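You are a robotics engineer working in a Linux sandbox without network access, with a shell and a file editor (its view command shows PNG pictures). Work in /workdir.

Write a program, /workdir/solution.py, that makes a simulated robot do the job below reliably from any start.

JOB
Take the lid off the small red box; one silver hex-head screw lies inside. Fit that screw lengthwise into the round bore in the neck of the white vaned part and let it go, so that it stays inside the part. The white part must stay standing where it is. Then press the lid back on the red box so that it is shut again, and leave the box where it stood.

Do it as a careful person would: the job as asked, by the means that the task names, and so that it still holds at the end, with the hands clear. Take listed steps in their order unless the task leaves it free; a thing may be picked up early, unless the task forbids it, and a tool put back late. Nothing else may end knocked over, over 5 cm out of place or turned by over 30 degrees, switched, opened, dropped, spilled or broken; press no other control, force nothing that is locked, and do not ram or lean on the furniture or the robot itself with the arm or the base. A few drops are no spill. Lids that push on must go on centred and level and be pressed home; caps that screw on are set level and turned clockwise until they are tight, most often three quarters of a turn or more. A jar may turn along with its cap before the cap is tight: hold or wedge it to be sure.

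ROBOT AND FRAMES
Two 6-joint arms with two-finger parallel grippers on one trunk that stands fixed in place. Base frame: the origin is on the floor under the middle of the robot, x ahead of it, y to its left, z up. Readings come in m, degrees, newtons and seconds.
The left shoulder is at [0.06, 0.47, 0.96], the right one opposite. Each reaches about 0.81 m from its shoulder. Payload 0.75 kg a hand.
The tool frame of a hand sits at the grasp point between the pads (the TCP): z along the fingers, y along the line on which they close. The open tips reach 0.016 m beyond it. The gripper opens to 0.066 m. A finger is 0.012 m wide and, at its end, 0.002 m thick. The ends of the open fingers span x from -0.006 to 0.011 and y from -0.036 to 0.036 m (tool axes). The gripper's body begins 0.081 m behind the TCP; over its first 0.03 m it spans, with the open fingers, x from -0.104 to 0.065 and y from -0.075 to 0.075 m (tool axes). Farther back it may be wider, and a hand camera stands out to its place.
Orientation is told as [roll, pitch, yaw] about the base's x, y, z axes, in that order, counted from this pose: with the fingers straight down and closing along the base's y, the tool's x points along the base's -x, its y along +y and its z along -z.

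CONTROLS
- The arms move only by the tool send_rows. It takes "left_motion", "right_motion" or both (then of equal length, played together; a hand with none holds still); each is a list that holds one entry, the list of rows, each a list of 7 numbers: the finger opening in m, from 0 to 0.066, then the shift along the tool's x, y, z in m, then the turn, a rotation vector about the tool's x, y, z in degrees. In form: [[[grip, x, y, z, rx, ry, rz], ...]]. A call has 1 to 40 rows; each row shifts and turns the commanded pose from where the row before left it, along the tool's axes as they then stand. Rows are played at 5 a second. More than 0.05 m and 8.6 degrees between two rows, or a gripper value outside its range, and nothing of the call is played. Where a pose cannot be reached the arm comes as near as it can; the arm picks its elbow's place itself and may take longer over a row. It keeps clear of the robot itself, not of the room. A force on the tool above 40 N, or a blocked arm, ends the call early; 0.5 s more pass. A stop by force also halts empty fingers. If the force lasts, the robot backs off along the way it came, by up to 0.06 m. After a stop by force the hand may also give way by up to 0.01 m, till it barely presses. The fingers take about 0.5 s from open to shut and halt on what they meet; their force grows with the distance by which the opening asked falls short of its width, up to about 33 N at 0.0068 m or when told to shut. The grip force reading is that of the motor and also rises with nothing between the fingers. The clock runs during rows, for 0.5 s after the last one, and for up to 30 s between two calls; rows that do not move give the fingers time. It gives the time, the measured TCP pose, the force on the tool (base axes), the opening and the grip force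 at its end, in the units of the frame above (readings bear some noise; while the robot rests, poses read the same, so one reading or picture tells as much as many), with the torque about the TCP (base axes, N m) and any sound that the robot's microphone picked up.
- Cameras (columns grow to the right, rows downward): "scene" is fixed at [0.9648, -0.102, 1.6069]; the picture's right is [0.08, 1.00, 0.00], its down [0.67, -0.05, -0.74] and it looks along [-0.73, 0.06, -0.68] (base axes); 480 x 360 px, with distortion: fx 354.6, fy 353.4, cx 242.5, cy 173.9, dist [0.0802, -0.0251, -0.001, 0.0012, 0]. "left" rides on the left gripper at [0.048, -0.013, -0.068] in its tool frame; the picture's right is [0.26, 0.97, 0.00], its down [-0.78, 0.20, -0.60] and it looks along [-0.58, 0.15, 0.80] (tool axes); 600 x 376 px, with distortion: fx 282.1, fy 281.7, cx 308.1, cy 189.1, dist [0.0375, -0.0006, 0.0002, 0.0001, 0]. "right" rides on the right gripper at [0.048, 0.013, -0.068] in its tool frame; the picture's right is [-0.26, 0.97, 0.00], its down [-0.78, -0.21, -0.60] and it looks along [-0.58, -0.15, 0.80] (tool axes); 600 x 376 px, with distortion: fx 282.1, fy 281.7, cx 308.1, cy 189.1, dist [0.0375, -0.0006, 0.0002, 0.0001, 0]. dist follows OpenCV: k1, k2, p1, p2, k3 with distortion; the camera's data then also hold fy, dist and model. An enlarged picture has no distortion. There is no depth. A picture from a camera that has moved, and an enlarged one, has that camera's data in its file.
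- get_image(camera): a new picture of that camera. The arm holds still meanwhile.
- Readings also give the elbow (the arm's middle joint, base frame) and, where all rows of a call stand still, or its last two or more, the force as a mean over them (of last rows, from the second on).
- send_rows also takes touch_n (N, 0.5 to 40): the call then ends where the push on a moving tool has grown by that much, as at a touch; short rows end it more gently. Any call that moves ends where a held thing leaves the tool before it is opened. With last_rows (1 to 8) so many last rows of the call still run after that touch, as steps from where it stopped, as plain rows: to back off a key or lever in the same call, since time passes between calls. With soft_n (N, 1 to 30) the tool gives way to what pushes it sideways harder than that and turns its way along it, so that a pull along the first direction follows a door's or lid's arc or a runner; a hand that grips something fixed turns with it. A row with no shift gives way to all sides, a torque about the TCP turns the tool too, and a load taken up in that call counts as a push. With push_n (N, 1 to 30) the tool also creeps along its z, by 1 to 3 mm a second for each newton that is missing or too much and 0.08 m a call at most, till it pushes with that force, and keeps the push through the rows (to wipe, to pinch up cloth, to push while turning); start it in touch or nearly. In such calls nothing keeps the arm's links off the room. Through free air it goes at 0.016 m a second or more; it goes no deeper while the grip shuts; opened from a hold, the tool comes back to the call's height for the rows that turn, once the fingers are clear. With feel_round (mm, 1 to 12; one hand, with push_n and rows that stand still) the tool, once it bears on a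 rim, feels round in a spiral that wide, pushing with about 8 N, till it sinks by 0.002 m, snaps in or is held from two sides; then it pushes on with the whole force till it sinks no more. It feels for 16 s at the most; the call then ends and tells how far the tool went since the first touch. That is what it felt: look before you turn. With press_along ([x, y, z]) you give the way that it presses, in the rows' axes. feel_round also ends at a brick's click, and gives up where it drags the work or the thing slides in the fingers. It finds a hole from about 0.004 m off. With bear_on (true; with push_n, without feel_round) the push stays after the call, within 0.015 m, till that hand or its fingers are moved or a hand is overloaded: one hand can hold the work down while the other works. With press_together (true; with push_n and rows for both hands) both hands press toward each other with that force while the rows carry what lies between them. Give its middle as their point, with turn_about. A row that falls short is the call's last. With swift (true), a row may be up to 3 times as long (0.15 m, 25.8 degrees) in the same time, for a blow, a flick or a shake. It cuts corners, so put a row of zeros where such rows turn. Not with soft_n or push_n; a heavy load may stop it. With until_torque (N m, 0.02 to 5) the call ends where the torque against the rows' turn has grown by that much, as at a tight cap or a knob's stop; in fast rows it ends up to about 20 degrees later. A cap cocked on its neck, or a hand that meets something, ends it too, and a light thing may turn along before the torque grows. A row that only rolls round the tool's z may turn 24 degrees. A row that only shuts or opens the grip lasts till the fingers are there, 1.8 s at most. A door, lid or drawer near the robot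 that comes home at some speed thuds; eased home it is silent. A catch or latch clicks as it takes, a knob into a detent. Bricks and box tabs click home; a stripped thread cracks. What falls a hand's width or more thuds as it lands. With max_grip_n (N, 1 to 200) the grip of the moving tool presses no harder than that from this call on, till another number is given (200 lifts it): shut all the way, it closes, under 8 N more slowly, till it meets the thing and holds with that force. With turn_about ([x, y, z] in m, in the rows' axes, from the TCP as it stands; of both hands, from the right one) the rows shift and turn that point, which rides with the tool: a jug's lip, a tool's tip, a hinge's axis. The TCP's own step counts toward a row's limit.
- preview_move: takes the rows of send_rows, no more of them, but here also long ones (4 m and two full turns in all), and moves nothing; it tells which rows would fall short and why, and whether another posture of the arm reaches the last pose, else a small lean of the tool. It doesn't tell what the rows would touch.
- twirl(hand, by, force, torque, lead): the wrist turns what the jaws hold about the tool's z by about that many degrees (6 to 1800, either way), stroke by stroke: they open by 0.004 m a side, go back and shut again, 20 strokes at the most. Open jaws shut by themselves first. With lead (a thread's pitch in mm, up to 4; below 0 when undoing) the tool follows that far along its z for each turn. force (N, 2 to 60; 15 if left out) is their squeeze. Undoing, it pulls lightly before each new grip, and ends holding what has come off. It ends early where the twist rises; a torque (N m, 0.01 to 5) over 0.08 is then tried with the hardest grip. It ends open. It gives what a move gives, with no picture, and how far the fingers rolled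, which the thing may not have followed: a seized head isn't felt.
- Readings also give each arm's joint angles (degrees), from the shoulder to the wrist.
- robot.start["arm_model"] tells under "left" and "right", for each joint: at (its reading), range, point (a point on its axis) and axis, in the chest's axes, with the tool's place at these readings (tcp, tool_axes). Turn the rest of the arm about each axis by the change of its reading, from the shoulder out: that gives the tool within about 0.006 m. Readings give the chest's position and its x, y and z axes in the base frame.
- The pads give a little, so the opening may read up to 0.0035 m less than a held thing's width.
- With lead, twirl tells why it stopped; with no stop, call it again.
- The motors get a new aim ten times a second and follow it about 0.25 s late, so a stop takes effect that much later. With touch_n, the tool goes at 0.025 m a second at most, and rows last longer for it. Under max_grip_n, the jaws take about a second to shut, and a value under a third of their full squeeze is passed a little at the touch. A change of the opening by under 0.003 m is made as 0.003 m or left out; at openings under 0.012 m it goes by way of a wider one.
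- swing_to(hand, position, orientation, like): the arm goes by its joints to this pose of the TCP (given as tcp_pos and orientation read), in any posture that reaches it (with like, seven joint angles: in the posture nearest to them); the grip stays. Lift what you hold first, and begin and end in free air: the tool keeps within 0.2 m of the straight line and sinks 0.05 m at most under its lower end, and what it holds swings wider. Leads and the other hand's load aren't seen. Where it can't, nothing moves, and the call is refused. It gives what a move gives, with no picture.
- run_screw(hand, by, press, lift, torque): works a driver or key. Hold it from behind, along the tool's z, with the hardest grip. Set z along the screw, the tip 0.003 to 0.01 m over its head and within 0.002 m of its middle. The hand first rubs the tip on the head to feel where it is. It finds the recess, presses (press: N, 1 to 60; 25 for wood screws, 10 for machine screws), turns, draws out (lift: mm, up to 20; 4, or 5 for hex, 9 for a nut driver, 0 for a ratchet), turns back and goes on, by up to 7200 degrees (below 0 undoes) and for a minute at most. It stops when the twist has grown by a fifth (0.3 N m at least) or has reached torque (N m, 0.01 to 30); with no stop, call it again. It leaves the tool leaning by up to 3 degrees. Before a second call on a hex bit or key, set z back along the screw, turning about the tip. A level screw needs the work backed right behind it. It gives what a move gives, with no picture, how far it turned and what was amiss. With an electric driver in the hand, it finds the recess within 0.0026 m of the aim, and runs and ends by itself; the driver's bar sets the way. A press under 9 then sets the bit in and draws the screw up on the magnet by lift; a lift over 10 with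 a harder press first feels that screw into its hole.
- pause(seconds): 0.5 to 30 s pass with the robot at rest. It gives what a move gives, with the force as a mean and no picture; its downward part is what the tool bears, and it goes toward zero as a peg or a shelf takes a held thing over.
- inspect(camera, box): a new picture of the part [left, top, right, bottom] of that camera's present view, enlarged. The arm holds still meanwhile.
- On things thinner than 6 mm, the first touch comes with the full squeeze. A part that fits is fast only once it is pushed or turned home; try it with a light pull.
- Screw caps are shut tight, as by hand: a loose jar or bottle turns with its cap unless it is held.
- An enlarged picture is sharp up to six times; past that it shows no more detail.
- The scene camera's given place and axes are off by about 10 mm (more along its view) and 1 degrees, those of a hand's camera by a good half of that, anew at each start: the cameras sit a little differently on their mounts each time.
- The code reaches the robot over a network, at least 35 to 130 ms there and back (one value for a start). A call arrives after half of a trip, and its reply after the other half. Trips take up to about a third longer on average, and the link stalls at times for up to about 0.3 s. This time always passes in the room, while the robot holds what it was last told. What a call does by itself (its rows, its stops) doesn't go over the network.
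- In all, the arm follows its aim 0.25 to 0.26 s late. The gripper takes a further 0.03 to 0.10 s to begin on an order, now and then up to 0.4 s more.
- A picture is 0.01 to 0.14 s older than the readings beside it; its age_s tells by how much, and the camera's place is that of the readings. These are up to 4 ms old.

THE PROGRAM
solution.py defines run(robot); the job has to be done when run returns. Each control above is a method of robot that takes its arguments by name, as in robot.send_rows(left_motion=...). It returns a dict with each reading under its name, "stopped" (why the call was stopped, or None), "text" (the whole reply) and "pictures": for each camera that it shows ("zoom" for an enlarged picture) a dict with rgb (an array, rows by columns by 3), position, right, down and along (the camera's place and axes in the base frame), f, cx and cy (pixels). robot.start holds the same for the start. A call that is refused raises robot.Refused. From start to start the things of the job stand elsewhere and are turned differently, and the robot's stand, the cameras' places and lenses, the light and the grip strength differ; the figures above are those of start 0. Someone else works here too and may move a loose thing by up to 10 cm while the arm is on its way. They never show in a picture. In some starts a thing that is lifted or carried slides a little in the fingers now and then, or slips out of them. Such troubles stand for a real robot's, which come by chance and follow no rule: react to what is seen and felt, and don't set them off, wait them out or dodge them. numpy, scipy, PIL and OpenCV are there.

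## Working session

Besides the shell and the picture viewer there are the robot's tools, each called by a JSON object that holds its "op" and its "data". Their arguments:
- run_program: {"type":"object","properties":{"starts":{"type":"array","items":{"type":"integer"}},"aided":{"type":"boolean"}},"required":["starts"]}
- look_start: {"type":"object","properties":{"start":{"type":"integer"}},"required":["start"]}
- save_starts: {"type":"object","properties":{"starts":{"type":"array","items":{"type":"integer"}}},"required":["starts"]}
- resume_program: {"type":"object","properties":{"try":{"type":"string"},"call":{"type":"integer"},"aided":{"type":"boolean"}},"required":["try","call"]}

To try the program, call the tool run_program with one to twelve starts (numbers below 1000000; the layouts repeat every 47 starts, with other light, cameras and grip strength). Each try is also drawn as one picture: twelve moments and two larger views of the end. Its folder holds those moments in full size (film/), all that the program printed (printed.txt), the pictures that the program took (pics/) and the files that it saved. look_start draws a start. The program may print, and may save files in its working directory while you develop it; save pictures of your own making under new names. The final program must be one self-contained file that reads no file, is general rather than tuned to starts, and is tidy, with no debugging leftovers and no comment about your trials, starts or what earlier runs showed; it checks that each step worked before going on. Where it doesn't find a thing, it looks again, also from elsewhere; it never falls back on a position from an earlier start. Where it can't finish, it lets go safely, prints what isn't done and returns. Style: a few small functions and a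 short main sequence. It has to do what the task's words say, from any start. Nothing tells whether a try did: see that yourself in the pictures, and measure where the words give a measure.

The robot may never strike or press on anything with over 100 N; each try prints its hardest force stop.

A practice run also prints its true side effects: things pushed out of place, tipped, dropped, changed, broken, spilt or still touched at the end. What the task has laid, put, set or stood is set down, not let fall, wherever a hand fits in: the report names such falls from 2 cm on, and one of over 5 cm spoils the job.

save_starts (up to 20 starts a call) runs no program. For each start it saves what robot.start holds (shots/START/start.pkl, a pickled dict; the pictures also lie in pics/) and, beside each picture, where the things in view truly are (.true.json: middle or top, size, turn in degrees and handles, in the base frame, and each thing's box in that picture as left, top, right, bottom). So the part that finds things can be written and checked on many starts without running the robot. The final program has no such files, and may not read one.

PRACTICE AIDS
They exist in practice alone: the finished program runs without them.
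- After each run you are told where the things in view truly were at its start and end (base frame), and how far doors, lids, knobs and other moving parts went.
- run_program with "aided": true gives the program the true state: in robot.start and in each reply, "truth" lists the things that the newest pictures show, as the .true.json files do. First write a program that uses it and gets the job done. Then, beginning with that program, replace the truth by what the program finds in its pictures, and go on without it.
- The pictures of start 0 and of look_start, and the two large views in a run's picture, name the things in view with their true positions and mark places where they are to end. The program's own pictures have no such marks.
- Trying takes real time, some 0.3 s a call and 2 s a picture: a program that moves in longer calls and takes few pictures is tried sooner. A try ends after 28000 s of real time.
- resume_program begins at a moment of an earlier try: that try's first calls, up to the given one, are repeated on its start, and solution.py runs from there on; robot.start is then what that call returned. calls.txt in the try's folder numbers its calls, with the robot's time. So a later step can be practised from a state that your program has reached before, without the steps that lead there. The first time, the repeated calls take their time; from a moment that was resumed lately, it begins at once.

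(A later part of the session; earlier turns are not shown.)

```bash
cd /workdir; for r in 009 010 011 015 017 030 033 047 050 053; do echo "=== $r"; awk '/^def run\(/{buf=""} {buf=buf"\n"$0} END{print buf}' runs/${r}_start1/solution.py | cut -c1-190 | head -24; grep -v "^$" runs/${r}_start1/printed.txt | cut -c1-170 | tail -9; done | head -330
```

```text
=== 009

def run(robot):
    a=Arm(robot,'right',[.68,.68,-.32,-2.25,0,0]); b=Arm(robot,'left',[1.16,-.15,.66,-2.29,-1.24,-.37])
    c=np.array([.38,-.11,.78]); Ra=rpy(0,0,0)
    Rb=rpy(0,-60,-60); H=tip_pose(Rb,c+[0,.055,.030])
    b.go(sh(H,[-.03,.05,.15]),grip=0); b.go(sh(H,[0,.02,0]),fix=2); b.relax(); b.say('pre')
    G=tip_pose(Ra,c+[0,0,.050])
    a.go(sh(G,[0,0,.04]),grip=.066,fix=1); a.say('above')
    a.go(G,step=.01,fix=2); a.say('down'); a.relax(); a.jaws(0); a.say('shut'); a.pic()
    b.go(H,step=.01,fix=1); b.say('at'); where(robot,'left')
    for i in range(3):
        b.nudge([0,-.005,-.002]); b.say('push'); a.nudge([0,.004,0]); a.say('   '); where(robot,'left')
    for i in range(6):
        a.nudge([0,0,.006],2); a.say('lift'); b.nudge([0,0,-.002]); b.say('     '); where(robot,'left')
    where(robot); a.pic(); dump()
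      l 29.7 p [383.  -55.3 808.7] o [  0.2 -60.1 -58.9] err 0 f [-5.4 21.3  9.8] w 0.0 20.1 
   TRUE ('box', [0.389, -0.126, 0.802], -92.0, 0) ('box lid', [0.388, -0.114, 0.845], -90.0, 3)
lift r 30.8 p [ 392.2 -113.2  860.2] o [-2.6  0.7 -0.2] err 0 f [ -4.5 -17.2  -8.8] w 0.049 26.6 
      l 31.5 p [381.7 -56.  805.3] o [  0.4 -60.  -59.3] err 0 f [-7.6 23.3 10.2] w 0.0 20.3 
   TRUE ('box', [0.389, -0.127, 0.802], -92.0, 0) ('box lid', [0.387, -0.111, 0.849], -90.0, 3)
lift r 32.5 p [ 390.8 -110.8  864.3] o [-2.6  0.9 -0. ] err 0 f [ -1.7 -10.3  -9.7] w 0.049 26.3 
      l 33.3 p [379.7 -57.6 803.7] o [  0.5 -60.  -59.6] err 0 f [-9.5 24.  10. ] w 0.0 20.6 
   TRUE ('box', [0.389, -0.128, 0.802], -92.0, 0) ('box lid', [0.386, -0.109, 0.854], -90.0, 3)
   TRUE ('box', [0.389, -0.128, 0.802], -92.0, 0) ('box lid', [0.386, -0.109, 0.854], -90.0, 3)
=== 010

def run(robot):
    a=Arm(robot,'right',[.68,.68,-.32,-2.25,0,0]); b=Arm(robot,'left',[1.16,-.15,.66,-2.29,-1.24,-.37]); D=[]
    b.go(T(rpy(0,0,0),[.3,.3,1.12]))
    a.go(T(rpy(0,0,0),[.3,-.15,1.02]))
    b.go(T(rpy(0,-20,-45),[.3,.25,1.12]));b.go(T(rpy(0,-54,-90),[.3,.14,1.1]))
    for yaw,g in((0,.066),(90,.066),(90,.0),(180,.0),(135,.05)):
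        a.go(T(rpy(0,0,yaw),[.3,-.15,1.02]),grip=g); a.relax(); b.read(a.last)
        D.append((a.pose,b.pose,robot.inspect(camera='left',box=[130,40,490,330])['pictures']['zoom'],b.fk(b.q)))
    pickle.dump(D,open('data.pkl','wb'))
=== 011

def run(robot):
    a=Arm(robot,'right',[.68,.68,-.32,-2.25,0,0]); b=Arm(robot,'left',[1.16,-.15,.66,-2.29,-1.24,-.37])
    c=np.array([.38,-.11,.78]); Ra=rpy(0,0,0)
    Rb=rpy(0,-62,-65)@rv([0,0,np.radians(-35)]); H=tip_pose(Rb,c+[0,.055,.030]); print('mount',Rb@[-.1,0,-.11])
    b.go(sh(H,[-.03,.05,.15]),grip=0); b.go(sh(H,[0,.02,0]),fix=2); b.relax(); b.say('pre')
    G=tip_pose(Ra,c+[0,0,.050])
    a.go(sh(G,[0,0,.04]),grip=.066,fix=1)
    a.go(G,step=.01,fix=2); a.say('down'); a.relax(); a.jaws(0); a.say('shut')
    b.go(H,step=.005); b.say('at'); where(robot,'left')
    pop=lambda r:'pop' in r['text']
    for i in range(8):
        b.nudge([0,-.002,-.001]); b.say('push')
        if pop(b.last): break
        a.nudge([0,0,.003]); a.say('   '); where(robot,'left')
        if pop(a.last): break
    where(robot,'left')
    a.go(sh(a.pose,[0,0,.03]),step=.01); b.go(sh(b.pose,[-.02,.04,.03])); where(robot,'left')
    b.go(sh(b.pose,[-.02,.1,.1]),grip=.066)
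    a.go(sh(a.pose,[0,-.05,.03])); a.pic();  a.go(sh(a.pose,[-.02,-.08,.03])); a.pic()
    b.go(T(rpy(0,-15,-65),c+[-.02,.06,.2])); r=b.pic(); print(truth(r,'boxed bolt'))
    b.go(T(rpy(0,-15,-65),c+[-.01,.04,.1])); r=b.pic(); print(truth(r,'boxed bolt'))
    robot.inspect(camera='left',box=[150,0,450,188]); where(robot); robot.inspect(camera='scene',box=[100,230,220,320])
    dump()
    ~~~~~~^^^^^^^^^^^^^^^^^^^^^^^^^^^^^^^^^^^^^^^^^^^^^^^^^^^^^^^^
  File "solution.py", line 43, in play
    r=s.robot.send_rows(**{s.name+'_motion':[s.rows_for(qs)]},**k); s.read(r); LOG.append(r)
           ~~~~~~~~~~~~^^
Refused: row 1 steps farther than a row can; nothing moved
=== 015

def run(robot):
    a=Arm(robot,'right',[.68,.68,-.32,-2.25,0,0]); b=Arm(robot,'left',[1.16,-.15,.66,-2.29,-1.24,-.37])
    c=np.array([.38,-.11,.78]); Ra=rpy(0,0,0)
    Rb=rpy(0,-62,-60)@rv([0,0,np.radians(35)]); C=c+[0,.055,.036]; H=tip_pose(Rb,C)
    b.swing(sh(H,[-.01,.03,.06]),grip=0); b.go(sh(H,[0,.02,0]))
    G=tip_pose(Ra,c+[-.002,0,.048])
    a.go(sh(G,[0,0,.04]),grip=.066,fix=1)
    a.go(G,step=.01,fix=2); a.relax(); a.jaws(0); a.say('shut'); robot.inspect(camera='right',box=[180,60,440,223])
    b.go(H,step=.005); b.say('at'); where(robot,'left')
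    qa,qb=a.q.copy(),b.q.copy()
    for N,V in ((6,0),(10,0),(14,0),(14,3),(14,6),(14,9),(14,12),(17,14),(20,17)):
        both(a,ramp(a.qc,qa+bias(a,[0,N,V],at=C),2),b,ramp(b.qc,qb+bias(b,[0,-N,-V],at=C),2)); print(N,V); a.say('  '); b.say('  '); where(robot,'left')
        if 'pop' in a.last['text']: break
    else: return
    both(a,ramp(a.qc,qa,2),b,ramp(b.qc,qb,2)); where(robot,'left')
    a.go(sh(a.pose,[0,0,.03]),step=.01); b.go(sh(b.pose,[-.02,.04,.03])); where(robot,'left')
    b.swing(T(rpy(0,0,-60),[.3,.08,1.03]),grip=.066)
    a.go(sh(a.pose,[0,-.05,.03])); a.pic();  a.go(sh(a.pose,[-.02,-.08,.03])); a.pic()
    b.go(T(rpy(0,-15,-65),c+[-.02,.04,.2])); r=b.pic(); print(truth(r,'boxed bolt'))
    b.go(T(rpy(0,-5,-65),c+[-.02,.04,.13])); r=b.pic(); print(truth(r,'boxed bolt'))
    robot.inspect(camera='left',box=[150,0,450,188]); where(robot); robot.inspect(camera='scene',box=[100,230,220,320])
    dump()
   l 21.8 p [378.5 -41.2 824.9] o [  46.9  -46.2 -115. ] err 0 f [-5.4 16.6 -4. ] w 0.0 20.5 heard: pop
   TRUE ('box', [0.382, -0.113, 0.802], -90.0, 0) ('box lid', [0.384, -0.109, 0.836], -90.0, 1)
   TRUE ('box', [0.382, -0.113, 0.802], -90.0, 0) ('box lid', [0.382, -0.109, 0.836], -90.0, 0)
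   TRUE ('box', [0.382, -0.113, 0.802], -90.0, 0) ('box lid', [0.381, -0.107, 0.867], -90.0, 0)
  swing [57. 20. 68.  2. 93. -1.]
  got   [57.4, 19.7, 0.0, 68.1, 2.3, 92.7, -1.1]
[{'name': 'boxed bolt', 'centre': [0.383, -0.101, 0.793], 'size': [0.058, 0.02, 0.017], 'yaw': -90.0, 'tilt': 0, 'foot_top_z': [0.784, 0.801]}]
[{'name': 'boxed bolt', 'centre': [0.383, -0.101, 0.793], 'size': [0.058, 0.02, 0.017], 'yaw': -90.0, 'tilt': 0, 'foot_top_z': [0.784, 0.801]}]
   TRUE ('box', [0.382, -0.113, 0.802], -90.0, 0) ('bolt', [0.383, -0.101, 0.793], -90.0, 0) ('box lid', [0.359, -0.24, 0.927], -90.0, 0)
=== 017

def run(robot):
    a=Arm(robot,'right',[.68,.68,-.32,-2.25,0,0]); b=Arm(robot,'left',[1.16,-.15,.66,-2.29,-1.24,-.37])
    c=np.array([.38,-.11,.78]); Ra=rpy(0,0,90)
    Rb=rpy(0,-60,-30)@rv([0,0,np.radians(60)]); n=np.array([1.,0,0]); C=c+[-.0375,0,.030]; H=tip_pose(Rb,C-.001*n)
    b.swing(sh(H,[-.04,.04,.08]),grip=0); b.go(sh(H,[-.02,.01,0]))
    G=tip_pose(Ra,c+[0,0,.051])
    a.go(sh(G,[0,0,.04]),grip=.04,fix=1)
    a.go(G,step=.01,fix=2); a.relax(); a.jaws(0); a.say('shut')
    for trial in range(3):
        b.go(H,step=.005); b.say('at'); tru(robot,'right'); robot.get_image(camera='scene')
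        qa,qb=a.q.copy(),b.q.copy(); z=np.array([0,0,1.])
        for N,V in ((3,0),(6,0),(9,0),(9,2),(9,4),(11,6),(13,8),(15,10),(18,13)):
            both(a,ramp(a.qc,qa+bias(a,-N*n+V*z,at=C),2),b,ramp(b.qc,qb+bias(b,N*n-V*z,at=C),2)); brief((N,V),a,b); tru(robot,'right')
            if 'pop' in a.last['text']: break
        else: return
        both(a,ramp(a.qc,qa,2),b,ramp(b.qc,qb,2)); tru(robot,'right')
        a.go(sh(a.pose,[0,0,.015]),step=.01); b.go(sh(H,[-.02,.01,0])); d=tru(robot,'right')
        e=np.array(d['parts box']['centre'])-d['parts box lid']['centre']+[0,0,.033]
        a.go(sh(a.pose,e+[0,0,.003]),fix=2); brief('over',a); tru(robot,'right'); q=a.q.copy()
        for F in (2,5,8,11,15,20,25):
            a.play([q+bias(a,[0,0,-F])]*2); brief(F,a); tru(robot,'right')
            if heard(a.last): break
        a.play([a.q.copy()]); P=a.pose
      box ([381, -115, 803], -94.0, 1) lid ([381, -115, 836], -91.0, 1)
(11, 6) ('r', [377.7, -109.9, 853.9], [13.7, 4.8, -4.3]) ('l', [331.3, -98.0, 805.6], [-8.6, -5.7, 3.7]) []
      box ([382, -113, 807], -94.0, 8) lid ([377, -113, 840], -91.0, 8)
(13, 8) ('r', [375.2, -108.6, 855.5], [18.8, 9.2, -2.6]) ('l', [332.4, -95.6, 802.3], [-11.8, -0.8, 6.8]) []
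      box ([382, -112, 809], -94.0, 11) lid ([375, -111, 842], -91.0, 11)
(15, 10) ('r', [371.7, -107.5, 858.1], [12.8, 2.3, -3.1]) ('l', [333.0, -95.3, 802.2], [-13.7, 5.2, 12.2]) []
      box ([381, -111, 812], -94.0, 16) lid ([372, -110, 844], -90.0, 16)
(18, 13) ('r', [366.1, -105.5, 860.7], [12.0, 4.2, -2.1]) ('l', [333.5, -93.6, 801.6], [-15.8, 4.3, 14.3]) []
      box ([379, -109, 816], -93.0, 23) lid ([366, -108, 846], -90.0, 23)
=== 030

def run(robot):
    x=X(robot)
    for i in range(8):
        if x.go(r=(0,4,0)): break
 l (0, 0, 0) r (0, 4, 0) |L [-0.1 -0.5  0. ] [-8.1 17.3  6. ] |R [1.7 1.  2.8] [-10.2 -16.5  -1.2] box(384 -113 803 y-86 t1) lid(384 -112 838 y-90 t0) ['heard: pop'] 
=== 033

def run(robot):
    x=X(robot)
    for i in range(8):
        if x.go(l=(0,-3,0)): break
 l (0, -3, 0) r (0, 0, 0) |L [ 1.8 -1.  -1.3] [-7.8 21.6  6.8] |R [ 0.7 -1.   0. ] [ 2.4 -1.8 -0.4] box(383 -114 803 y-90 t0) lid(383 -114 835 y-90 t0) [] 
 l (0, -3, 0) r (0, 0, 0) |L [ 2.9 -1.9 -2.8] [-8.9 22.   6.3] |R [ 1.3 -1.8  0.2] [ 3.4 -2.   1.3] box(384 -115 803 y-90 t0) lid(384 -115 835 y-90 t0) [] 
 l (0, -3, 0) r (0, 0, 0) |L [ 4.  -3.  -3.8] [-9.  24.5  5.1] |R [ 1.8 -2.9  0.1] [ 2.8 -3.3  0.5] box(385 -116 803 y-90 t0) lid(385 -116 836 y-90 t0) [] 
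 l (0, -3, 0) r (0, 0, 0) |L [ 5.3 -4.8 -4.2] [-8.8 26.6  6.2] |R [ 2.8 -4.2  0.3] [ 2.8 -4.1  2.8] box(385 -117 803 y-90 t0) lid(385 -117 836 y-90 t0) [] 
 l (0, -3, 0) r (0, 0, 0) |L [ 6.8 -5.8 -5.6] [-9.1 27.5  6.8] |R [ 3.5 -4.9  0.2] [ 3.1 -4.9  2.1] box(386 -118 803 y-90 t0) lid(386 -118 836 y-90 t1) [] 
 l (0, -3, 0) r (0, 0, 0) |L [ 8.4 -7.3 -7.1] [-9.1 29.7  7.5] |R [ 4.4 -6.5  0.3] [ 3.8 -5.5  3.8] box(387 -120 803 y-90 t1) lid(387 -119 836 y-90 t1) [] 
 l (0, -3, 0) r (0, 0, 0) |L [ 9.7 -8.6 -8.5] [-9.8 32.3  6.9] |R [ 5.2 -7.8  0.5] [ 4.3 -7.4  5. ] box(388 -121 803 y-90 t1) lid(388 -121 836 y-90 t1) [] 
 l (0, -3, 0) r (0, 0, 0) |L [11.1 -9.8 -9.8] [-10.2  32.5   6.7] |R [ 5.9 -8.8  0.7] [ 3.4 -6.8  4.6] box(388 -122 803 y-90 t1) lid(388 -122 836 y-90 t1) [] 
=== 047

def run(robot):
    cell=resumed(robot); B,A=cell.hands
    a0,b0=A.pose,B.pose
    B.move(shifted(b0,0.010*Y),0.005); A.move(shifted(a0,-0.003*Z),0.004,trim=1)
    B.move(shifted(b0,0.002*Y-0.002*Z),0.004,trim=1); note('at',state())
    rest={h:h.q for h in cell.hands}; point=apply(B.pose,TIP); a1=A.pose
    def show(*a): note(*a,(apply(B.pose,TIP)-point)*1e3,(A.pose-a1)[:3,3]*1e3,np.degrees(spin(A.pose[:3,:3]@a1[:3,:3].T)),state())
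    for push,a,b in [(N/2,-4,-1),(N,-6,-2)]+[(N,a,-2) for a in (-4,-2,-1,0,1,2,3,4,5,6)]:
        f={A:push*Y+a*Z,B:-push*Y+b*Z}
        heard=play({h:np.linspace(h.command,rest[h]+h.pushing(f[h],point),3)[1:] for h in f})
        show(push,a,b,heard)
        if 'pop' in heard: return
  File "<frozen runpy>", line 203, in _run_module_as_main
  File "<frozen runpy>", line 88, in _run_code
  File "solution.py", line 1258, in run
    heard=play({h:np.linspace(h.command,rest[h]+h.pushing(f[h],point),3)[1:] for h in f})
  File "solution.py", line 261, in play
    raise Trouble(reply["stopped"])
<run_path>.Trouble: stopped in row 2 (right hand): the held thing left the tool; the commanded pose is now the measured one
=== 050

def run(robot):
    cell=resumed(robot); B,A=cell.hands
    a0,b0=A.pose,B.pose
    B.move(shifted(b0,0.010*Y+0.004*Z),0.005); A.move(shifted(a0,-0.003*Z),0.004,trim=1)
    B.move(shifted(b0,0.002*Y+0.002*Z),0.004,trim=1); note('at',state())
    rest={h:h.q for h in cell.hands}; point=apply(B.pose,TIP); a1=A.pose
    def show(*a): note(*a,(apply(B.pose,TIP)-point)*1e3,(A.pose-a1)[:3,3]*1e3,np.degrees(spin(A.pose[:3,:3]@a1[:3,:3].T)),state())
    for push,a,b in [(N/2,-3,-2),(N,-3,-4),(N,-3,-5),(N,-3,-6)]+[(N,a,-6) for a in (-1,0,1,2,3,4,5,6)]:
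        f={A:push*Y+a*Z,B:-push*Y+b*Z}
        heard=play({h:np.linspace(h.command,rest[h]+h.pushing(f[h],point),3)[1:] for h in f})
        show(push,a,b,heard)
        if 'pop' in heard: return
 11 7 -3 -6  [ -5.9   1.8 -13.9] [0.4 3.2 0.3] [ 0.5 -0.2  0.6] B(383.0 -107.0 803.0 y-89 t0) L(383.0 -108.0 836.0 y-89 t0) W(433.0 131.0 860.0 y160 t0)
 12 7 -1 -6  [ -6.2   2.1 -14.6] [1.2 3.6 0.3] [ 0.6 -0.5  0.5] B(384.0 -107.0 803.0 y-89 t0) L(384.0 -107.0 836.0 y-89 t0) W(433.0 131.0 860.0 y160 t0)
 13 7 0 -6  [ -6.    2.5 -15.1] [2.3 3.8 0.8] [ 0.7 -0.8  0.6] B(385.0 -107.0 803.0 y-89 t1) L(384.0 -107.0 836.0 y-89 t1) W(433.0 131.0 860.0 y160 t0)
 14 7 1 -6  [ -5.6   3.1 -15.5] [2.8 4.2 1.2] [ 0.9 -0.9  0.6] B(385.0 -106.0 803.0 y-89 t1) L(385.0 -106.0 836.0 y-89 t1) W(433.0 131.0 860.0 y160 t0)
 15 7 2 -6  [ -5.5   3.4 -15.9] [3.3 4.7 2.5] [ 0.9 -0.9  0.7] B(386.0 -106.0 805.0 y-89 t1) L(385.0 -106.0 838.0 y-89 t1) W(433.0 131.0 860.0 y160 t0)
 16 7 3 -6  [ -4.8   4.3 -16.3] [5.3 4.9 4.7] [ 1.4 -1.4  0.8] B(388.0 -105.0 807.0 y-89 t1) L(388.0 -105.0 840.0 y-89 t1) W(433.0 131.0 860.0 y160 t0)
 17 7 4 -6  [ -4.8   4.6 -16.7] [5.4 5.  5.1] [ 1.4 -1.4  0.8] B(388.0 -105.0 807.0 y-89 t1) L(388.0 -105.0 840.0 y-89 t1) W(433.0 131.0 860.0 y160 t0)
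 18 7 5 -6  [ -4.8   4.7 -17. ] [5.7 5.3 5.8] [ 1.5 -1.4  0.8] B(388.0 -104.0 808.0 y-89 t1) L(388.0 -105.0 841.0 y-89 t1) W(433.0 131.0 860.0 y160 t0)
 19 7 6 -6  [ -8.6   2.8 -17.4] [ 4.1 12.8 13.3] [ 3.1 -2.   0.3] B(384.0 -103.0 811.0 y-84 t9) L(384.0 -98.0 843.0 y-84 t9) W(433.0 131.0 860.0 y160 t0)
=== 053

def run(robot):
    x=X(robot)
    x.g['left']=0.038
    for w in (0.034,0.030,0.026):
        x.g['left']=w
        if x.go(pad=3,tag=w): return
    for i in range(8):
        if x.go(r=(0,0,3)): break
    robot.get_image(camera='left')
0.026 l (0, 0, 0) r (0, 0, 0) |L [-1.1 -0.1  0.6] [  3.3 -13.5  -8.5] |R [ 2.9 -1.6  0.2] [4.3 0.7 0.4] w25.8 g1 box(384 -113 803 y-90 t0) lid(384 -113 836 y-90 t0) [] 
 l (0, 0, 0) r (0, 0, 3) |L [-1.1 -0.1  0.8] [  3.  -11.3  -8.3] |R [ 2.7 -1.7  0.3] [ 4.2  1.9 -4.1] w25.8 g2 box(384 -113 803 y-90 t0) lid(384 -113 836 y-90 t0) [] 
 l (0, 0, 0) r (0, 0, 3) |L [-1.8 -0.6  1.2] [  1.  -10.9  -8.1] |R [ 1.8 -2.4  0.9] [-0.7 -2.9 -5.6] w25.8 g1 box(383 -114 804 y-90 t0) lid(383 -114 836 y-90 t0) [] 
 l (0, 0, 0) r (0, 0, 3) |L [-2.  -1.   1.9] [  1.1 -10.5  -6. ] |R [ 1.7 -2.3  2.1] [-0.6 -2.9 -8.9] w25.8 g2 box(383 -114 805 y-90 t0) lid(383 -114 838 y-90 t0) [] 
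 l (0, 0, 0) r (0, 0, 3) |L [-2.3 -1.2  2.1] [  1.1 -10.2  -7.3] |R [ 1.4 -2.7  2.6] [ 1.4 -2.4 -8.9] w25.8 g2 box(382 -115 805 y-91 t1) lid(382 -114 838 y-90 t1) [] 
 l (0, 0, 0) r (0, 0, 3) |L [-2.4 -1.1  2.9] [-0.2 -8.8 -7. ] |R [ 1.3 -3.4  4.2] [  0.8  -0.9 -10.6] w25.8 g1 box(382 -115 807 y-91 t1) lid(382 -115 840 y-91 t1) [] 
 l (0, 0, 0) r (0, 0, 3) |L [-2.4 -1.1  3.1] [-0.4 -9.5 -5.8] |R [ 1.2 -3.6  5.1] [  1.4  -0.6 -10.4] w25.8 g2 box(382 -116 808 y-91 t1) lid(382 -115 841 y-91 t1) [] 
 l (0, 0, 0) r (0, 0, 3) |L [-2.6 -1.3  3.3] [-0.8 -8.4 -5.7] |R [ 0.7 -4.2  6.7] [  3.4   1.4 -11.6] w25.8 g1 box(382 -117 809 y-91 t1) lid(382 -116 842 y-91 t1) [] 
 l (0, 0, 0) r (0, 0, 3) |L [-2.5 -1.3  3.4] [ 1.  -7.9 -6.5] |R [ 0.5 -4.7 10.8] [  3.    1.  -10.3] w25.5 g1 box(382 -117 813 y-91 t2) lid(382 -116 846 y-91 t2) [] 
```

```bash
cd /workdir; for r in 029 030 031 032 034 035 036 037 038 039 040 041; do echo "=== $r $(head -3 runs/${r}_start1/calls.txt | tr '\n' ' ' | cut -c1-150)"; awk '/^def run\(/{buf=""} {buf=buf"\n"$0} END{print buf}' runs/${r}_start1/solution.py | cut -c1-150 | tail -n +4 | head -8; grep -v "^$" runs/${r}_start1/printed.txt | cut -c1-185 | tail -6; done | head -150
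```

```text
=== 029 1 1.7 s swing_to 2 3.1 s swing_to 3 8.7 s send_rows 
    for i in range(8):
        if x.go(r=(3,0,0)): break
 l (0, 0, 0) r (3, 0, 0) |L [-0.7 -1.5  0.7] [-5.9 14.6  4.6] |R [ 8.9 -1.5  4.3] [-12.7 -17.6  -1.6] box(392 -115 807 y-90 t0) lid(391 -115 840 y-90 t0) [] 
 l (0, 0, 0) r (3, 0, 0) |L [-0.8 -1.8  0.5] [-6.  13.3  5.3] |R [11.7 -1.8  4.7] [-11.9 -13.7  -0.4] box(394 -115 807 y-90 t0) lid(394 -115 840 y-90 t0) [] 
 l (0, 0, 0) r (3, 0, 0) |L [-0.7 -1.9  0.5] [-5.4 13.6  5.1] |R [15.5 -1.9  4.5] [-12.2 -16.4  -0.8] box(398 -115 807 y-90 t0) lid(398 -115 840 y-90 t0) [] 
 l (0, 0, 0) r (3, 0, 0) |L [-0.7 -2.1  0.5] [-4.6 10.9  4.5] |R [18.6 -2.1  4.4] [-13.8 -16.4  -1.2] box(401 -115 807 y-90 t0) lid(401 -115 840 y-90 t0) [] 
 l (0, 0, 0) r (3, 0, 0) |L [-0.6 -2.2  0.5] [-3.9 11.4  3.9] |R [20.5 -2.2  4. ] [-12.8 -16.5  -1. ] box(403 -115 806 y-90 t0) lid(403 -115 839 y-90 t0) [] 
 l (0, 0, 0) r (3, 0, 0) |L [-0.6 -2.3  0.5] [-4.2 11.3  3.9] |R [24.  -2.   3.7] [-13.5 -16.3  -0.7] box(407 -115 806 y-90 t0) lid(407 -115 839 y-90 t0) [] 
=== 030 1 1.7 s swing_to 2 3.1 s swing_to 3 8.7 s send_rows 
    for i in range(8):
        if x.go(r=(0,4,0)): break
 l (0, 0, 0) r (0, 4, 0) |L [-0.1 -0.5  0. ] [-8.1 17.3  6. ] |R [1.7 1.  2.8] [-10.2 -16.5  -1.2] box(384 -113 803 y-86 t1) lid(384 -112 838 y-90 t0) ['heard: pop'] 
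=== 031 1 1.7 s swing_to 2 3.1 s swing_to 3 8.7 s send_rows 
    for i in range(8):
        if x.go(r=(0,2,0),n=8): break
 l (0, 0, 0) r (0, 2, 0) |L [ 0.3 -0.5  0.4] [-7.3 16.7  6.1] |R [ 0.5 -0.6  1.1] [-10.5 -15.9  -0.5] box(383 -114 804 y-90 t0) lid(383 -113 837 y-90 t0) [] 
 l (0, 0, 0) r (0, 2, 0) |L [ 0.3 -1.   0.5] [-6.2 14.4  5. ] |R [1.1 0.  2. ] [ -8.4 -13.3   0.6] box(384 -114 803 y-87 t0) lid(384 -113 837 y-90 t0) ['heard: pop'] 
=== 032 1 1.7 s swing_to 2 3.1 s swing_to 3 8.7 s send_rows 
    for i in range(8):
        if x.go(r=(0,4,0)): break
 l (0, 0, 0) r (0, 4, 0) |L [-0.1 -0.4  0.7] [-1.7  9.7 -6.9] |R [ 1.1 -0.4  1.9] [-12.2 -20.1  -1.8] box(384 -113 806 y-90 t1) lid(384 -112 839 y-90 t1) [] 
 l (0, 0, 0) r (0, 4, 0) |L [1.4 0.1 0.8] [-1.5 10.2 -7.7] |R [3.1 0.5 1.3] [-12.5 -24.2  -0.6] box(386 -112 806 y-90 t1) lid(386 -112 839 y-90 t1) [] 
 l (0, 0, 0) r (0, 4, 0) |L [3.3 1.3 1.2] [ 0.3 10.9 -6.5] |R [5.3 1.8 1.2] [-14.2 -26.9  -0.5] box(388 -111 806 y-90 t1) lid(388 -110 838 y-90 t1) [] 
 l (0, 0, 0) r (0, 4, 0) |L [5.1 2.5 1.5] [ 1.4 11.3 -5.7] |R [7.2 3.2 0.3] [-13.2 -29.6   0.1] box(390 -110 805 y-90 t2) lid(390 -109 838 y-90 t2) [] 
 l (0, 0, 0) r (0, 4, 0) |L [4.5 2.7 0.5] [ 0.7  9.4 -6.7] |R [ 6.3 11.3  2.9] [ -0.9 -14.    4.4] box(389 -111 802 y-87 t0) lid(389 -101 840 y-89 t1) ['heard: pop'] 
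=== 034 1 1.7 s swing_to 2 3.1 s swing_to 3 8.7 s send_rows 
    x.go(l=(0,20,0),n=2)
    for i in range(5):
        if x.go(r=(0,2,0),n=4): break
    for i in range(4):
        if x.go(r=(0,0,-4),n=2): break
    for i in range(6):
        if x.go(r=(0,-3,1),n=2): break
 l (0, 0, 0) r (0, -3, 1) |L [ -5.3  14.9 -11.1] [ 2.4 -4.5 -5. ] |R [ 1.1 13.9  0.6] [ 6.   9.6 14.9] box(384 -98 803 y-90 t1) lid(384 -99 836 y-90 t1) [] 
 l (0, 0, 0) r (0, -3, 1) |L [ -5.1  15.1 -11. ] [ 3.6 -3.7 -4.3] |R [ 0.9 13.2  0.8] [ 9.4 13.4 12.7] box(384 -98 803 y-89 t1) lid(384 -99 836 y-89 t1) [] 
 l (0, 0, 0) r (0, -3, 1) |L [ -5.1  15.1 -10.8] [ 1.9 -4.1 -5.1] |R [ 0.5 10.5  1.1] [ 9.1 12.3 12.9] box(383 -101 803 y-89 t1) lid(383 -102 836 y-89 t1) [] 
 l (0, 0, 0) r (0, -3, 1) |L [ -5.1  15.1 -10.6] [ 2.2 -4.1 -4.9] |R [-0.1  6.9  0.7] [ 9.8 13.  11.6] box(383 -105 803 y-89 t1) lid(383 -105 836 y-89 t1) [] 
 l (0, 0, 0) r (0, -3, 1) |L [ -5.   15.1 -10.5] [ 1.8 -4.  -4.9] |R [0.1 3.9 0.6] [ 9.8 13.4 10.5] box(383 -108 803 y-89 t1) lid(383 -109 836 y-89 t1) [] 
 l (0, 0, 0) r (0, -3, 1) |L [ -5.   15.1 -10.3] [ 1.4 -4.1 -4.2] |R [0.  0.4 0.6] [ 9.1 13.4 10. ] box(383 -112 803 y-89 t1) lid(383 -112 836 y-89 t1) [] 
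=== 035 1 1.7 s swing_to 2 3.1 s swing_to 3 8.7 s send_rows 
    for i in range(16):
        p=x.go(r=(0,0.5,0),n=1,pad=0)
        robot.get_image(camera='left')
        if p: break
 l (0, 0, 0) r (0, 0.5, 0) |L [ 0.3 -0.4  0.2] [-7.5 14.8  5.4] |R [ 0.1 -0.5  0.4] [ -7.6 -11.2   0.3] box(383 -114 803 y-90 t0) lid(383 -113 836 y-90 t0) [] 
 l (0, 0, 0) r (0, 0.5, 0) |L [ 0.4 -0.6  0.3] [-7.1 15.3  5.1] |R [ 0.2 -0.6  0.4] [ -6.9 -10.3  -0.1] box(383 -114 803 y-90 t0) lid(383 -114 836 y-90 t0) [] 
 l (0, 0, 0) r (0, 0.5, 0) |L [ 0.4 -0.7  0.3] [-6.2 13.8  4.1] |R [ 0.3 -0.7  0.5] [ -7.3 -13.2   1.4] box(383 -114 803 y-90 t0) lid(383 -114 836 y-90 t0) [] 
 l (0, 0, 0) r (0, 0.5, 0) |L [ 0.5 -0.9  0.3] [-5.7 13.1  4.4] |R [ 0.5 -0.9  1.1] [-10.6 -15.4  -0.1] box(383 -114 804 y-90 t0) lid(383 -114 836 y-90 t0) [] 
 l (0, 0, 0) r (0, 0.5, 0) |L [ 0.5 -0.9  0.3] [-6.4 13.2  4.6] |R [ 0.8 -0.9  1.2] [ -8.2 -15.4  -0.2] box(384 -114 804 y-90 t0) lid(384 -114 837 y-90 t0) [] 
 l (0, 0, 0) r (0, 0.5, 0) |L [ 0.5 -1.3  0.7] [-5.8 12.8  4.6] |R [ 1.4 -0.3  1.6] [ -9.3 -16.1  -0.7] box(384 -114 803 y-89 t1) lid(384 -113 837 y-90 t0) ['heard: pop'] 
=== 036 1 1.7 s swing_to 2 3.1 s swing_to 3 8.7 s send_rows 
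    for i in range(10):
        if x.go(r=(0,3,3),n=2): break
 l (0, 0, 0) r (0, 3, 3) |L [-0.6 -0.8  0.8] [-1.1 10.1 -6.7] |R [-0.1 -0.9  1.5] [ -9.1 -16.3  -3.6] box(382 -113 806 y-90 t1) lid(382 -113 839 y-90 t1) [] 
 l (0, 0, 0) r (0, 3, 3) |L [ 0.3 -0.7  1.4] [-2.1  9.8 -7.2] |R [ 1.9 -0.3  5.7] [-11.1 -20.5  -1.9] box(385 -113 810 y-90 t1) lid(385 -113 843 y-90 t1) [] 
 l (0, 0, 0) r (0, 3, 3) |L [-1.5 -2.5  1.9] [-1.9  8.5 -7.3] |R [ 4.3  4.7 11.8] [ -9.5 -17.6  -0.1] box(391 -115 812 y-79 t10) lid(390 -108 846 y-92 t10) ['heard: pop'] 
=== 037 1 1.7 s swing_to 2 3.1 s swing_to 3 8.7 s send_rows 
    for i in range(2):
        if x.go(r=(0,3,0),l=(0,-3,0),n=2): return
    for i in range(8):
        if x.go(l=(0,0,-3),n=2): break
 l (0, -3, 0) r (0, 3, 0) |L [ 2.1 -2.   3.2] [-3.4 16.3 -4.7] |R [ 0.7 -2.   0.2] [-11.4 -19.8  -2.2] box(383 -115 805 y-90 t1) lid(383 -114 838 y-90 t1) [] 
 l (0, -3, 0) r (0, 3, 0) |L [ 3.8 -2.9  4.5] [-6.4 20.4 -2.7] |R [ 3.5 -2.5  1.7] [-13.  -24.8  -0.6] box(386 -115 806 y-90 t1) lid(386 -115 839 y-90 t1) [] 
 l (0, 0, -3) r (0, 0, 0) |L [ 4.8 -4.   6. ] [-7.3 23.9  2.5] |R [ 4.7 -3.5  1.8] [-11.1 -25.1   0.3] box(388 -117 806 y-90 t1) lid(387 -116 839 y-90 t1) [] 
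 l (0, 0, -3) r (0, 0, 0) |L [ 5.2 -4.5  6.7] [-5.1 19.   3.7] |R [ 5.1 -3.8  1.8] [-10.3 -23.8   0.1] box(388 -117 806 y-90 t1) lid(388 -116 839 y-90 t1) [] 
 l (0, 0, -3) r (0, 0, 0) |L [ 4.  -7.2  7.6] [-7.5 19.6  5.3] |R [ 5.9 -2.7  3. ] [ -4.5 -16.6   1.9] box(391 -120 802 y-82 t0) lid(387 -115 841 y-87 t1) ['heard: pop'] 
=== 038 1 1.7 s swing_to 2 3.1 s swing_to 3 8.7 s send_rows 
    for i in range(2):
        if x.go(r=(0,3,0),l=(0,-3,0),n=2): return
    for i in range(10):
        if x.go(r=(0,0,2),n=2): break
 l (0, 0, 0) r (0, 0, 2) |L [ 4.2 -3.6  5.4] [-4.6 17.5 -3. ] |R [ 4.1 -3.   2.7] [-11.5 -24.2  -1.7] box(387 -116 807 y-90 t1) lid(387 -115 840 y-90 t1) [] 
 l (0, 0, 0) r (0, 0, 2) |L [ 4.4 -3.8  5.9] [-4.2 17.7 -2.8] |R [ 4.  -3.3  2.9] [ -4.6 -16.9  -1.8] box(387 -116 807 y-90 t2) lid(387 -116 840 y-90 t2) [] 
 l (0, 0, 0) r (0, 0, 2) |L [ 4.4 -4.1  6.4] [-2.6 15.7 -2.6] |R [ 3.8 -3.5  3.2] [ -9.  -19.9  -3.2] box(387 -117 808 y-90 t2) lid(387 -116 840 y-90 t2) [] 
 l (0, 0, 0) r (0, 0, 2) |L [ 4.5 -4.5  6.8] [-2.  14.8 -3.5] |R [ 3.7 -3.8  3.6] [ -6.8 -18.5  -4.2] box(386 -117 808 y-90 t2) lid(386 -116 841 y-90 t2) [] 
 l (0, 0, 0) r (0, 0, 2) |L [ 4.5 -5.   7.1] [-2.2 14.1 -3.4] |R [ 3.2 -4.2  3.9] [ -4.9 -14.9  -4.1] box(386 -118 808 y-90 t2) lid(386 -117 841 y-90 t2) [] 
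 l (0, 0, 0) r (0, 0, 2) |L [ 2.6 -6.4  7.4] [-2.2 12.6 -3.1] |R [ 4.4 -2.9  6.5] [ -4.1 -14.8  -0.1] box(388 -120 808 y-84 t6) lid(388 -115 843 y-91 t5) ['heard: pop'] 
=== 039 1 1.7 s swing_to 2 3.1 s swing_to 3 8.7 s send_rows 
    for i in range(5):
        if x.go(r=(0,3,0),l=(0,-3,0),n=2): return
    for i in range(10):
        if x.go(r=(0,0,2),n=2): break
 l (0, -3, 0) r (0, 3, 0) |L [ 2.1 -2.   3.2] [-3.4 16.3 -4.7] |R [ 0.7 -2.   0.2] [-11.4 -19.8  -2.2] box(383 -115 805 y-90 t1) lid(383 -114 838 y-90 t1) [] 
 l (0, -3, 0) r (0, 3, 0) |L [ 3.8 -2.9  4.5] [-6.4 20.4 -2.7] |R [ 3.5 -2.5  1.7] [-13.  -24.8  -0.6] box(386 -115 806 y-90 t1) lid(386 -115 839 y-90 t1) [] 
 l (0, -3, 0) r (0, 3, 0) |L [ 6.1 -6.5  8. ] [-4.8 19.5  1.3] |R [10.5 -3.7  1.7] [  2.4 -13.    4.6] box(394 -119 805 y-82 t2) lid(393 -116 839 y-90 t2) ['heard: pop'] 
=== 040 1 1.7 s swing_to 2 3.1 s swing_to 3 8.7 s send_rows 
    if x.go(r=(0,3,0),l=(0,-3,0),n=2): return
    for i in range(8):
        if x.go(rr=(0,0,-1),n=2): break
 l (0, 0, 0) r (0, 0, 0) rot (0, 0, 0) (0, 0, -1) |L [ 2.9 -2.7  4.5] [-2.1 12.  -5.2] |R [ 3.  -2.7  1. ] [ -6.  -16.7   1. ] box(386 -115 806 y-92 t1) lid(386 -115 838 y-92 t1) [] 
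 l (0, 0, 0) r (0, 0, 0) rot (0, 0, 0) (0, 0, -1) |L [ 3.3 -2.8  4.9] [-1.9 12.5 -5. ] |R [ 3.2 -2.9  0.9] [ -2.6 -12.1   1.8] box(386 -116 805 y-93 t1) lid(386 -115 838 y-93 t1) [] 
 l (0, 0, 0) r (0, 0, 0) rot (0, 0, 0) (0, 0, -1) |L [ 3.7 -2.7  5.4] [-0.2 11.1 -4.6] |R [ 3.2 -3.2  0.8] [ -4.2 -12.1   1.8] box(386 -116 805 y-94 t1) lid(386 -115 838 y-94 t1) [] 
 l (0, 0, 0) r (0, 0, 0) rot (0, 0, 0) (0, 0, -1) |L [ 4.2 -2.6  5.7] [-1.1 11.5 -4.9] |R [ 3.2 -3.3  0.7] [ -7.  -16.5   1.2] box(386 -116 805 y-95 t1) lid(386 -115 838 y-95 t1) [] 
 l (0, 0, 0) r (0, 0, 0) rot (0, 0, 0) (0, 0, -1) |L [ 4.9 -2.2  6. ] [ 1.  10.8 -4. ] |R [ 4.1 -3.3  0.1] [ 3.1 -6.5  4. ] box(387 -116 805 y-96 t1) lid(387 -115 838 y-96 t1) [] 
 l (0, 0, 0) r (0, 0, 0) rot (0, 0, 0) (0, 0, -1) |L [ 5.3 -2.1  6.3] [ 0.9  9.8 -3.8] |R [ 4.  -3.4 -0.1] [ -5.7 -15.2   0.3] box(387 -116 805 y-97 t1) lid(387 -115 837 y-97 t1) [] 
=== 041 1 1.7 s swing_to 2 3.1 s swing_to 3 8.7 s send_rows 
    if x.go(r=(0,3,0),l=(0,-3,0),n=2): return
    for i in range(8):
        if x.go(rr=(0,0,1),n=2): break
 l (0, 0, 0) r (0, 0, 0) rot (0, 0, 0) (0, 0, 1) |L [ 2.2 -3.4  4.7] [-2.4 12.1 -4.8] |R [ 3.3 -2.5  1.2] [ -4.9 -11.7   1.5] box(386 -116 806 y-87 t1) lid(386 -115 839 y-87 t1) [] 
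 l (0, 0, 0) r (0, 0, 0) rot (0, 0, 0) (0, 0, 1) |L [ 2.4 -3.4  5.2] [-2.  12.5 -4.6] |R [ 3.4 -2.7  1.1] [ 0.2 -7.8  2. ] box(386 -116 806 y-86 t1) lid(386 -115 838 y-86 t1) [] 
 l (0, 0, 0) r (0, 0, 0) rot (0, 0, 0) (0, 0, 1) |L [ 2.4 -3.6  5.6] [-0.8 10.5 -4.7] |R [ 3.5 -2.8  0.9] [-0.1 -8.2  1.9] box(386 -116 805 y-85 t1) lid(386 -115 838 y-85 t1) [] 
 l (0, 0, 0) r (0, 0, 0) rot (0, 0, 0) (0, 0, 1) |L [ 2.5 -3.9  5.7] [-2.  10.4 -4.9] |R [ 3.6 -3.   0.8] [ 1.  -7.7  3.5] box(386 -116 805 y-84 t1) lid(386 -116 838 y-84 t1) [] 
 l (0, 0, 0) r (0, 0, 0) rot (0, 0, 0) (0, 0, 1) |L [ 2.1 -4.5  6.4] [-1.4 10.  -4.9] |R [ 3.7 -3.4  0.7] [ -3.9 -12.5   0.1] box(387 -117 805 y-83 t1) lid(387 -116 838 y-83 t1) [] 
 l (0, 0, 0) r (0, 0, 0) rot (0, 0, 0) (0, 0, 1) |L [ 2.1 -4.6  6.7] [-1.5  9.5 -4.2] |R [ 3.9 -3.4  0.6] [ -3.4 -12.9   0.4] box(387 -117 805 y-82 t1) lid(387 -116 838 y-82 t1) [] 
```

```bash
cd /workdir; cut -c1-150 runs/009_start1/printed.txt | tail -42; echo; cut -c1-170 runs/017_start1/printed.txt | head -50
```

```text
pre l 7.4 p [373.8 -22.4 818. ] o [  0.3 -59.4 -60.1] err [ 0.1  1.6 -2.5  0.5  0.1  0.2] f [ 4.  -5.9 -2.8] w 0.0 20.4 
above r 10.6 p [ 384.1 -109.3  885.8] o [0.2 0.1 0. ] err [ 1.1  0.7 -0.2  0.2  0.1  0. ] f [ -9.2 -11.1  -1.3] w 0.066 0.2 
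down r 13.5 p [ 384.1 -108.2  846.4] o [ 0.4  0.  -0.3] err [ 1.1  1.8  0.4  0.4  0.  -0.3] f [-3.7 -2.4 -5.9] w 0.066 0.1 
shut r 15.7 p [ 383.8 -107.5  846.8] o [ 0.5 -0.1 -0.2] err 0 f [3.7 3.6 1.4] w 0.049 25.9 
at l 17.7 p [378.8 -40.5 817.7] o [  0.4 -59.3 -59.5] err [ 5.   3.8 -2.9  0.7  0.2  0.8] f [-6.9 24.   7.7] w 0.0 20.9 
   TRUE ('box', [0.385, -0.111, 0.803], -91.0, 0) ('box lid', [0.385, -0.111, 0.835], -91.0, 0)
push l 18.5 p [381.8 -44.1 817.5] o [  0.2 -59.8 -59.1] err 0 f [-9.2 29.8  8.6] w 0.0 20.7 
    r 19.3 p [ 391.  -115.4  847.7] o [-0.2 -0.3 -1.1] err 0 f [ -6.5 -18.4   1.5] w 0.049 26.0 heard: pop
   TRUE ('box', [0.387, -0.115, 0.803], -91.0, 0) ('box lid', [0.387, -0.114, 0.837], -91.0, 0)
push l 20.1 p [383.6 -47.2 814.6] o [  0.3 -59.8 -58.8] err 0 f [-11.   31.7   8.9] w 0.0 20.5 
    r 20.9 p [ 392.2 -116.4  849.7] o [-0.8 -0.4 -1. ] err 0 f [-13.3 -28.8   2. ] w 0.049 25.7 
   TRUE ('box', [0.388, -0.118, 0.804], -91.0, 2) ('box lid', [0.389, -0.115, 0.838], -91.0, 1)
push l 21.7 p [386.3 -49.4 811.8] o [  0.1 -59.5 -58.3] err 0 f [-11.5  33.6   8.7] w 0.0 20.8 
    r 22.5 p [ 392.6 -114.1  847.4] o [-1.2 -0.4 -0.6] err 0 f [-14.2 -28.5   2.6] w 0.049 26.2 
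   TRUE ('box', [0.389, -0.123, 0.802], -92.0, 0) ('box lid', [0.389, -0.113, 0.836], -90.0, 1)
lift r 23.5 p [ 392.4 -114.5  848.3] o [-1.6 -0.1 -0.4] err 0 f [-12.8 -28.4  -2.4] w 0.049 25.5 
      l 24.3 p [384.6 -52.1 809.4] o [  0.2 -59.5 -58.6] err 0 f [-9.7 30.2  9.2] w 0.0 20.2 
   TRUE ('box', [0.389, -0.123, 0.802], -92.0, 0) ('box lid', [0.389, -0.114, 0.837], -90.0, 2)
lift r 25.4 p [ 392.7 -115.8  850. ] o [-2.   0.  -0.3] err 0 f [ -7.5 -22.7  -5.2] w 0.049 26.2 
      l 26.1 p [384.3 -53.4 810. ] o [  0.2 -59.7 -58.7] err 0 f [-6.2 23.9  8.6] w 0.0 19.8 
   TRUE ('box', [0.389, -0.124, 0.802], -92.0, 0) ('box lid', [0.389, -0.115, 0.839], -90.0, 2)
lift r 27.2 p [ 392.9 -115.3  853. ] o [-2.2  0.2 -0.3] err 0 f [ -8.2 -23.7  -6.6] w 0.049 26.4 
      l 27.9 p [384.4 -54.1 809.7] o [  0.2 -60.  -58.7] err 0 f [-6.8 23.9 10.1] w 0.0 20.4 
   TRUE ('box', [0.389, -0.125, 0.802], -92.0, 0) ('box lid', [0.389, -0.114, 0.843], -90.0, 3)
lift r 29.0 p [ 392.4 -115.   856.4] o [-2.6  0.5 -0.3] err 0 f [ -4.6 -19.1  -8.8] w 0.049 26.1 
      l 29.7 p [383.  -55.3 808.7] o [  0.2 -60.1 -58.9] err 0 f [-5.4 21.3  9.8] w 0.0 20.1 
   TRUE ('box', [0.389, -0.126, 0.802], -92.0, 0) ('box lid', [0.388, -0.114, 0.845], -90.0, 3)
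lift r 30.8 p [ 392.2 -113.2  860.2] o [-2.6  0.7 -0.2] err 0 f [ -4.5 -17.2  -8.8] w 0.049 26.6 
      l 31.5 p [381.7 -56.  805.3] o [  0.4 -60.  -59.3] err 0 f [-7.6 23.3 10.2] w 0.0 20.3 
   TRUE ('box', [0.389, -0.127, 0.802], -92.0, 0) ('box lid', [0.387, -0.111, 0.849], -90.0, 3)
lift r 32.5 p [ 390.8 -110.8  864.3] o [-2.6  0.9 -0. ] err 0 f [ -1.7 -10.3  -9.7] w 0.049 26.3 
      l 33.3 p [379.7 -57.6 803.7] o [  0.5 -60.  -59.6] err 0 f [-9.5 24.  10. ] w 0.0 20.6 
   TRUE ('box', [0.389, -0.128, 0.802], -92.0, 0) ('box lid', [0.386, -0.109, 0.854], -90.0, 3)
   TRUE ('box', [0.389, -0.128, 0.802], -92.0, 0) ('box lid', [0.386, -0.109, 0.854], -90.0, 3)

  swing [ 79.  34.  92. -82.  43.  53.]
  got   [78.9, 33.7, 0.0, 92.0, -81.2, 43.2, 52.1]
shut r 17.9 p [ 379.7 -106.9  846.6] o [-0.   0.1 89.9] err [-0.2 -0.2 -0.1 -0.1  0.1 -0.1] f [-1.6 -1.6 -0.1] w 0.0088 26.1 
at l 19.5 p [ 325.9 -106.9  818.7] o [  56.3  -25.6 -104.3] err [-3.  -1.2 -0.6  0.  -0.  -0.4] f [-8.1 18.6  6.7] w 0.0 20.1 
      box ([379, -110, 803], -90.0, 0) lid ([379, -110, 836], -90.0, 0)
(3, 0) ('r', [378.6, -108.4, 846.4], [8.0, 3.6, -0.5]) ('l', [324.9, -107.1, 819.2], [-6.8, 8.6, 1.7]) []
      box ([378, -111, 803], -90.0, 0) lid ([378, -111, 836], -90.0, 0)
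(6, 0) ('r', [378.6, -108.6, 846.2], [12.8, 4.7, 2.9]) ('l', [325.0, -107.7, 820.2], [-8.6, 4.5, -0.1]) []
      box ([378, -112, 803], -90.0, 0) lid ([378, -111, 836], -90.0, 0)
(9, 0) ('r', [378.0, -108.8, 846.2], [15.0, 4.6, 4.1]) ('l', [324.5, -107.7, 820.5], [-14.0, 11.6, -0.6]) []
      box ([377, -112, 803], -91.0, 0) lid ([377, -112, 836], -91.0, 0)
(9, 2) ('r', [376.8, -109.5, 846.7], [12.9, 1.3, -0.4]) ('l', [323.6, -107.8, 820.0], [-13.8, 11.2, 7.6]) []
      box ([377, -113, 803], -91.0, 1) lid ([376, -113, 836], -91.0, 1)
(9, 4) ('r', [376.1, -110.3, 847.4], [14.6, 3.7, -4.3]) ('l', [323.5, -105.7, 813.7], [-9.9, -2.5, 3.9]) []
      box ([376, -113, 803], -91.0, 1) lid ([375, -113, 836], -91.0, 1)
(11, 6) ('r', [374.0, -109.9, 850.0], [11.4, 0.3, -7.9]) ('l', [324.5, -101.6, 808.3], [-11.9, -6.2, 5.2]) []
      box ([377, -113, 806], -92.0, 6) lid ([373, -113, 839], -92.0, 5)
(13, 8) ('r', [372.1, -108.1, 853.2], [15.7, 5.6, -5.1]) ('l', [328.1, -97.9, 802.0], [-11.6, -0.4, 9.3]) []
      box ([378, -111, 809], -92.0, 11) lid ([372, -111, 842], -91.0, 11)
(15, 10) ('r', [368.6, -106.4, 855.6], [12.7, 3.5, -5.5]) ('l', [329.1, -96.2, 801.4], [-12.9, -5.0, 7.8]) []
      box ([377, -109, 812], -91.0, 16) lid ([368, -109, 844], -91.0, 16)
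(18, 13) ('r', [363.7, -104.5, 858.1], [20.3, 10.8, -2.7]) ('l', [331.8, -94.6, 801.4], [-14.1, -12.3, 10.0]) ['heard: pop']
      box ([384, -111, 802], -93.0, 0) lid ([362, -107, 845], -91.0, 2)
      box ([386, -111, 802], -94.0, 0) lid ([377, -110, 835], -91.0, 0)
      box ([386, -111, 802], -94.0, 0) lid ([378, -109, 852], -91.0, 0)
over ('r', [385.5, -108.3, 849.9], [9.4, 9.7, -2.8]) []
      box ([385, -111, 802], -93.0, 0) lid ([384, -111, 837], -90.0, 1)
2 ('r', [385.1, -108.0, 849.9], [1.4, 2.2, 5.3]) []
      box ([384, -111, 802], -93.0, 0) lid ([384, -111, 837], -90.0, 1)
5 ('r', [384.8, -108.2, 849.2], [-8.2, -8.3, 9.1]) []
      box ([384, -111, 802], -93.0, 0) lid ([384, -111, 836], -90.0, 1)
8 ('r', [384.7, -108.3, 849.0], [-0.8, -0.5, 12.6]) []
      box ([384, -111, 802], -93.0, 0) lid ([384, -111, 836], -90.0, 1)
11 ('r', [384.5, -108.3, 848.2], [-4.0, -4.5, 14.1]) ['heard: snap']
      box ([384, -112, 802], -93.0, 0) lid ([384, -111, 835], -90.0, 0)
lift ('r', [384.6, -108.4, 851.2], [0.4, -1.7, -9.7]) []
      box ([384, -112, 805], -93.0, 0) lid ([384, -111, 838], -90.0, 0)
at l 43.8 p [ 329.2 -106.1  818.1] o [  56.5  -25.5 -103.8] err [ 0.3 -0.4 -1.2  0.1 -0.2  0.1] f [-5.9 19.2  5.7] w 0.0 20.5 
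      box ([385, -111, 803], -93.0, 0) lid ([385, -111, 836], -90.0, 0)
(3, 0) ('r', [383.3, -109.7, 848.8], [-4.3, -8.3, -2.4]) ('l', [329.5, -106.0, 818.6], [-4.6, 3.2, -0.5]) []
      box ([383, -113, 803], -93.0, 0) lid ([383, -113, 836], -90.0, 0)
(6, 0) ('r', [383.0, -110.1, 848.9], [10.4, 2.3, 2.5]) ('l', [329.5, -105.5, 819.7], [-11.2, 15.3, 1.6]) []
      box ([382, -113, 803], -93.0, 0) lid ([382, -113, 836], -90.0, 1)
(9, 0) ('r', [382.7, -110.3, 848.7], [16.4, 5.8, 4.0]) ('l', [329.4, -105.7, 819.8], [-12.4, 5.1, -3.4]) []
      box ([382, -114, 803], -94.0, 0) lid ([382, -113, 836], -90.0, 0)
(9, 2) ('r', [382.0, -111.2, 848.7], [22.2, 11.5, 1.1]) ('l', [328.8, -105.8, 819.8], [-9.9, 0.1, 5.8]) []
      box ([381, -114, 803], -94.0, 0) lid ([381, -114, 836], -91.0, 0)
(9, 4) ('r', [381.6, -111.8, 849.0], [19.7, 10.3, -5.4]) ('l', [328.7, -102.7, 812.0], [-8.9, -6.0, 4.8]) []
      box ([381, -115, 803], -94.0, 1) lid ([381, -115, 836], -91.0, 1)
(11, 6) ('r', [377.7, -109.9, 853.9], [13.7, 4.8, -4.3]) ('l', [331.3, -98.0, 805.6], [-8.6, -5.7, 3.7]) []
```

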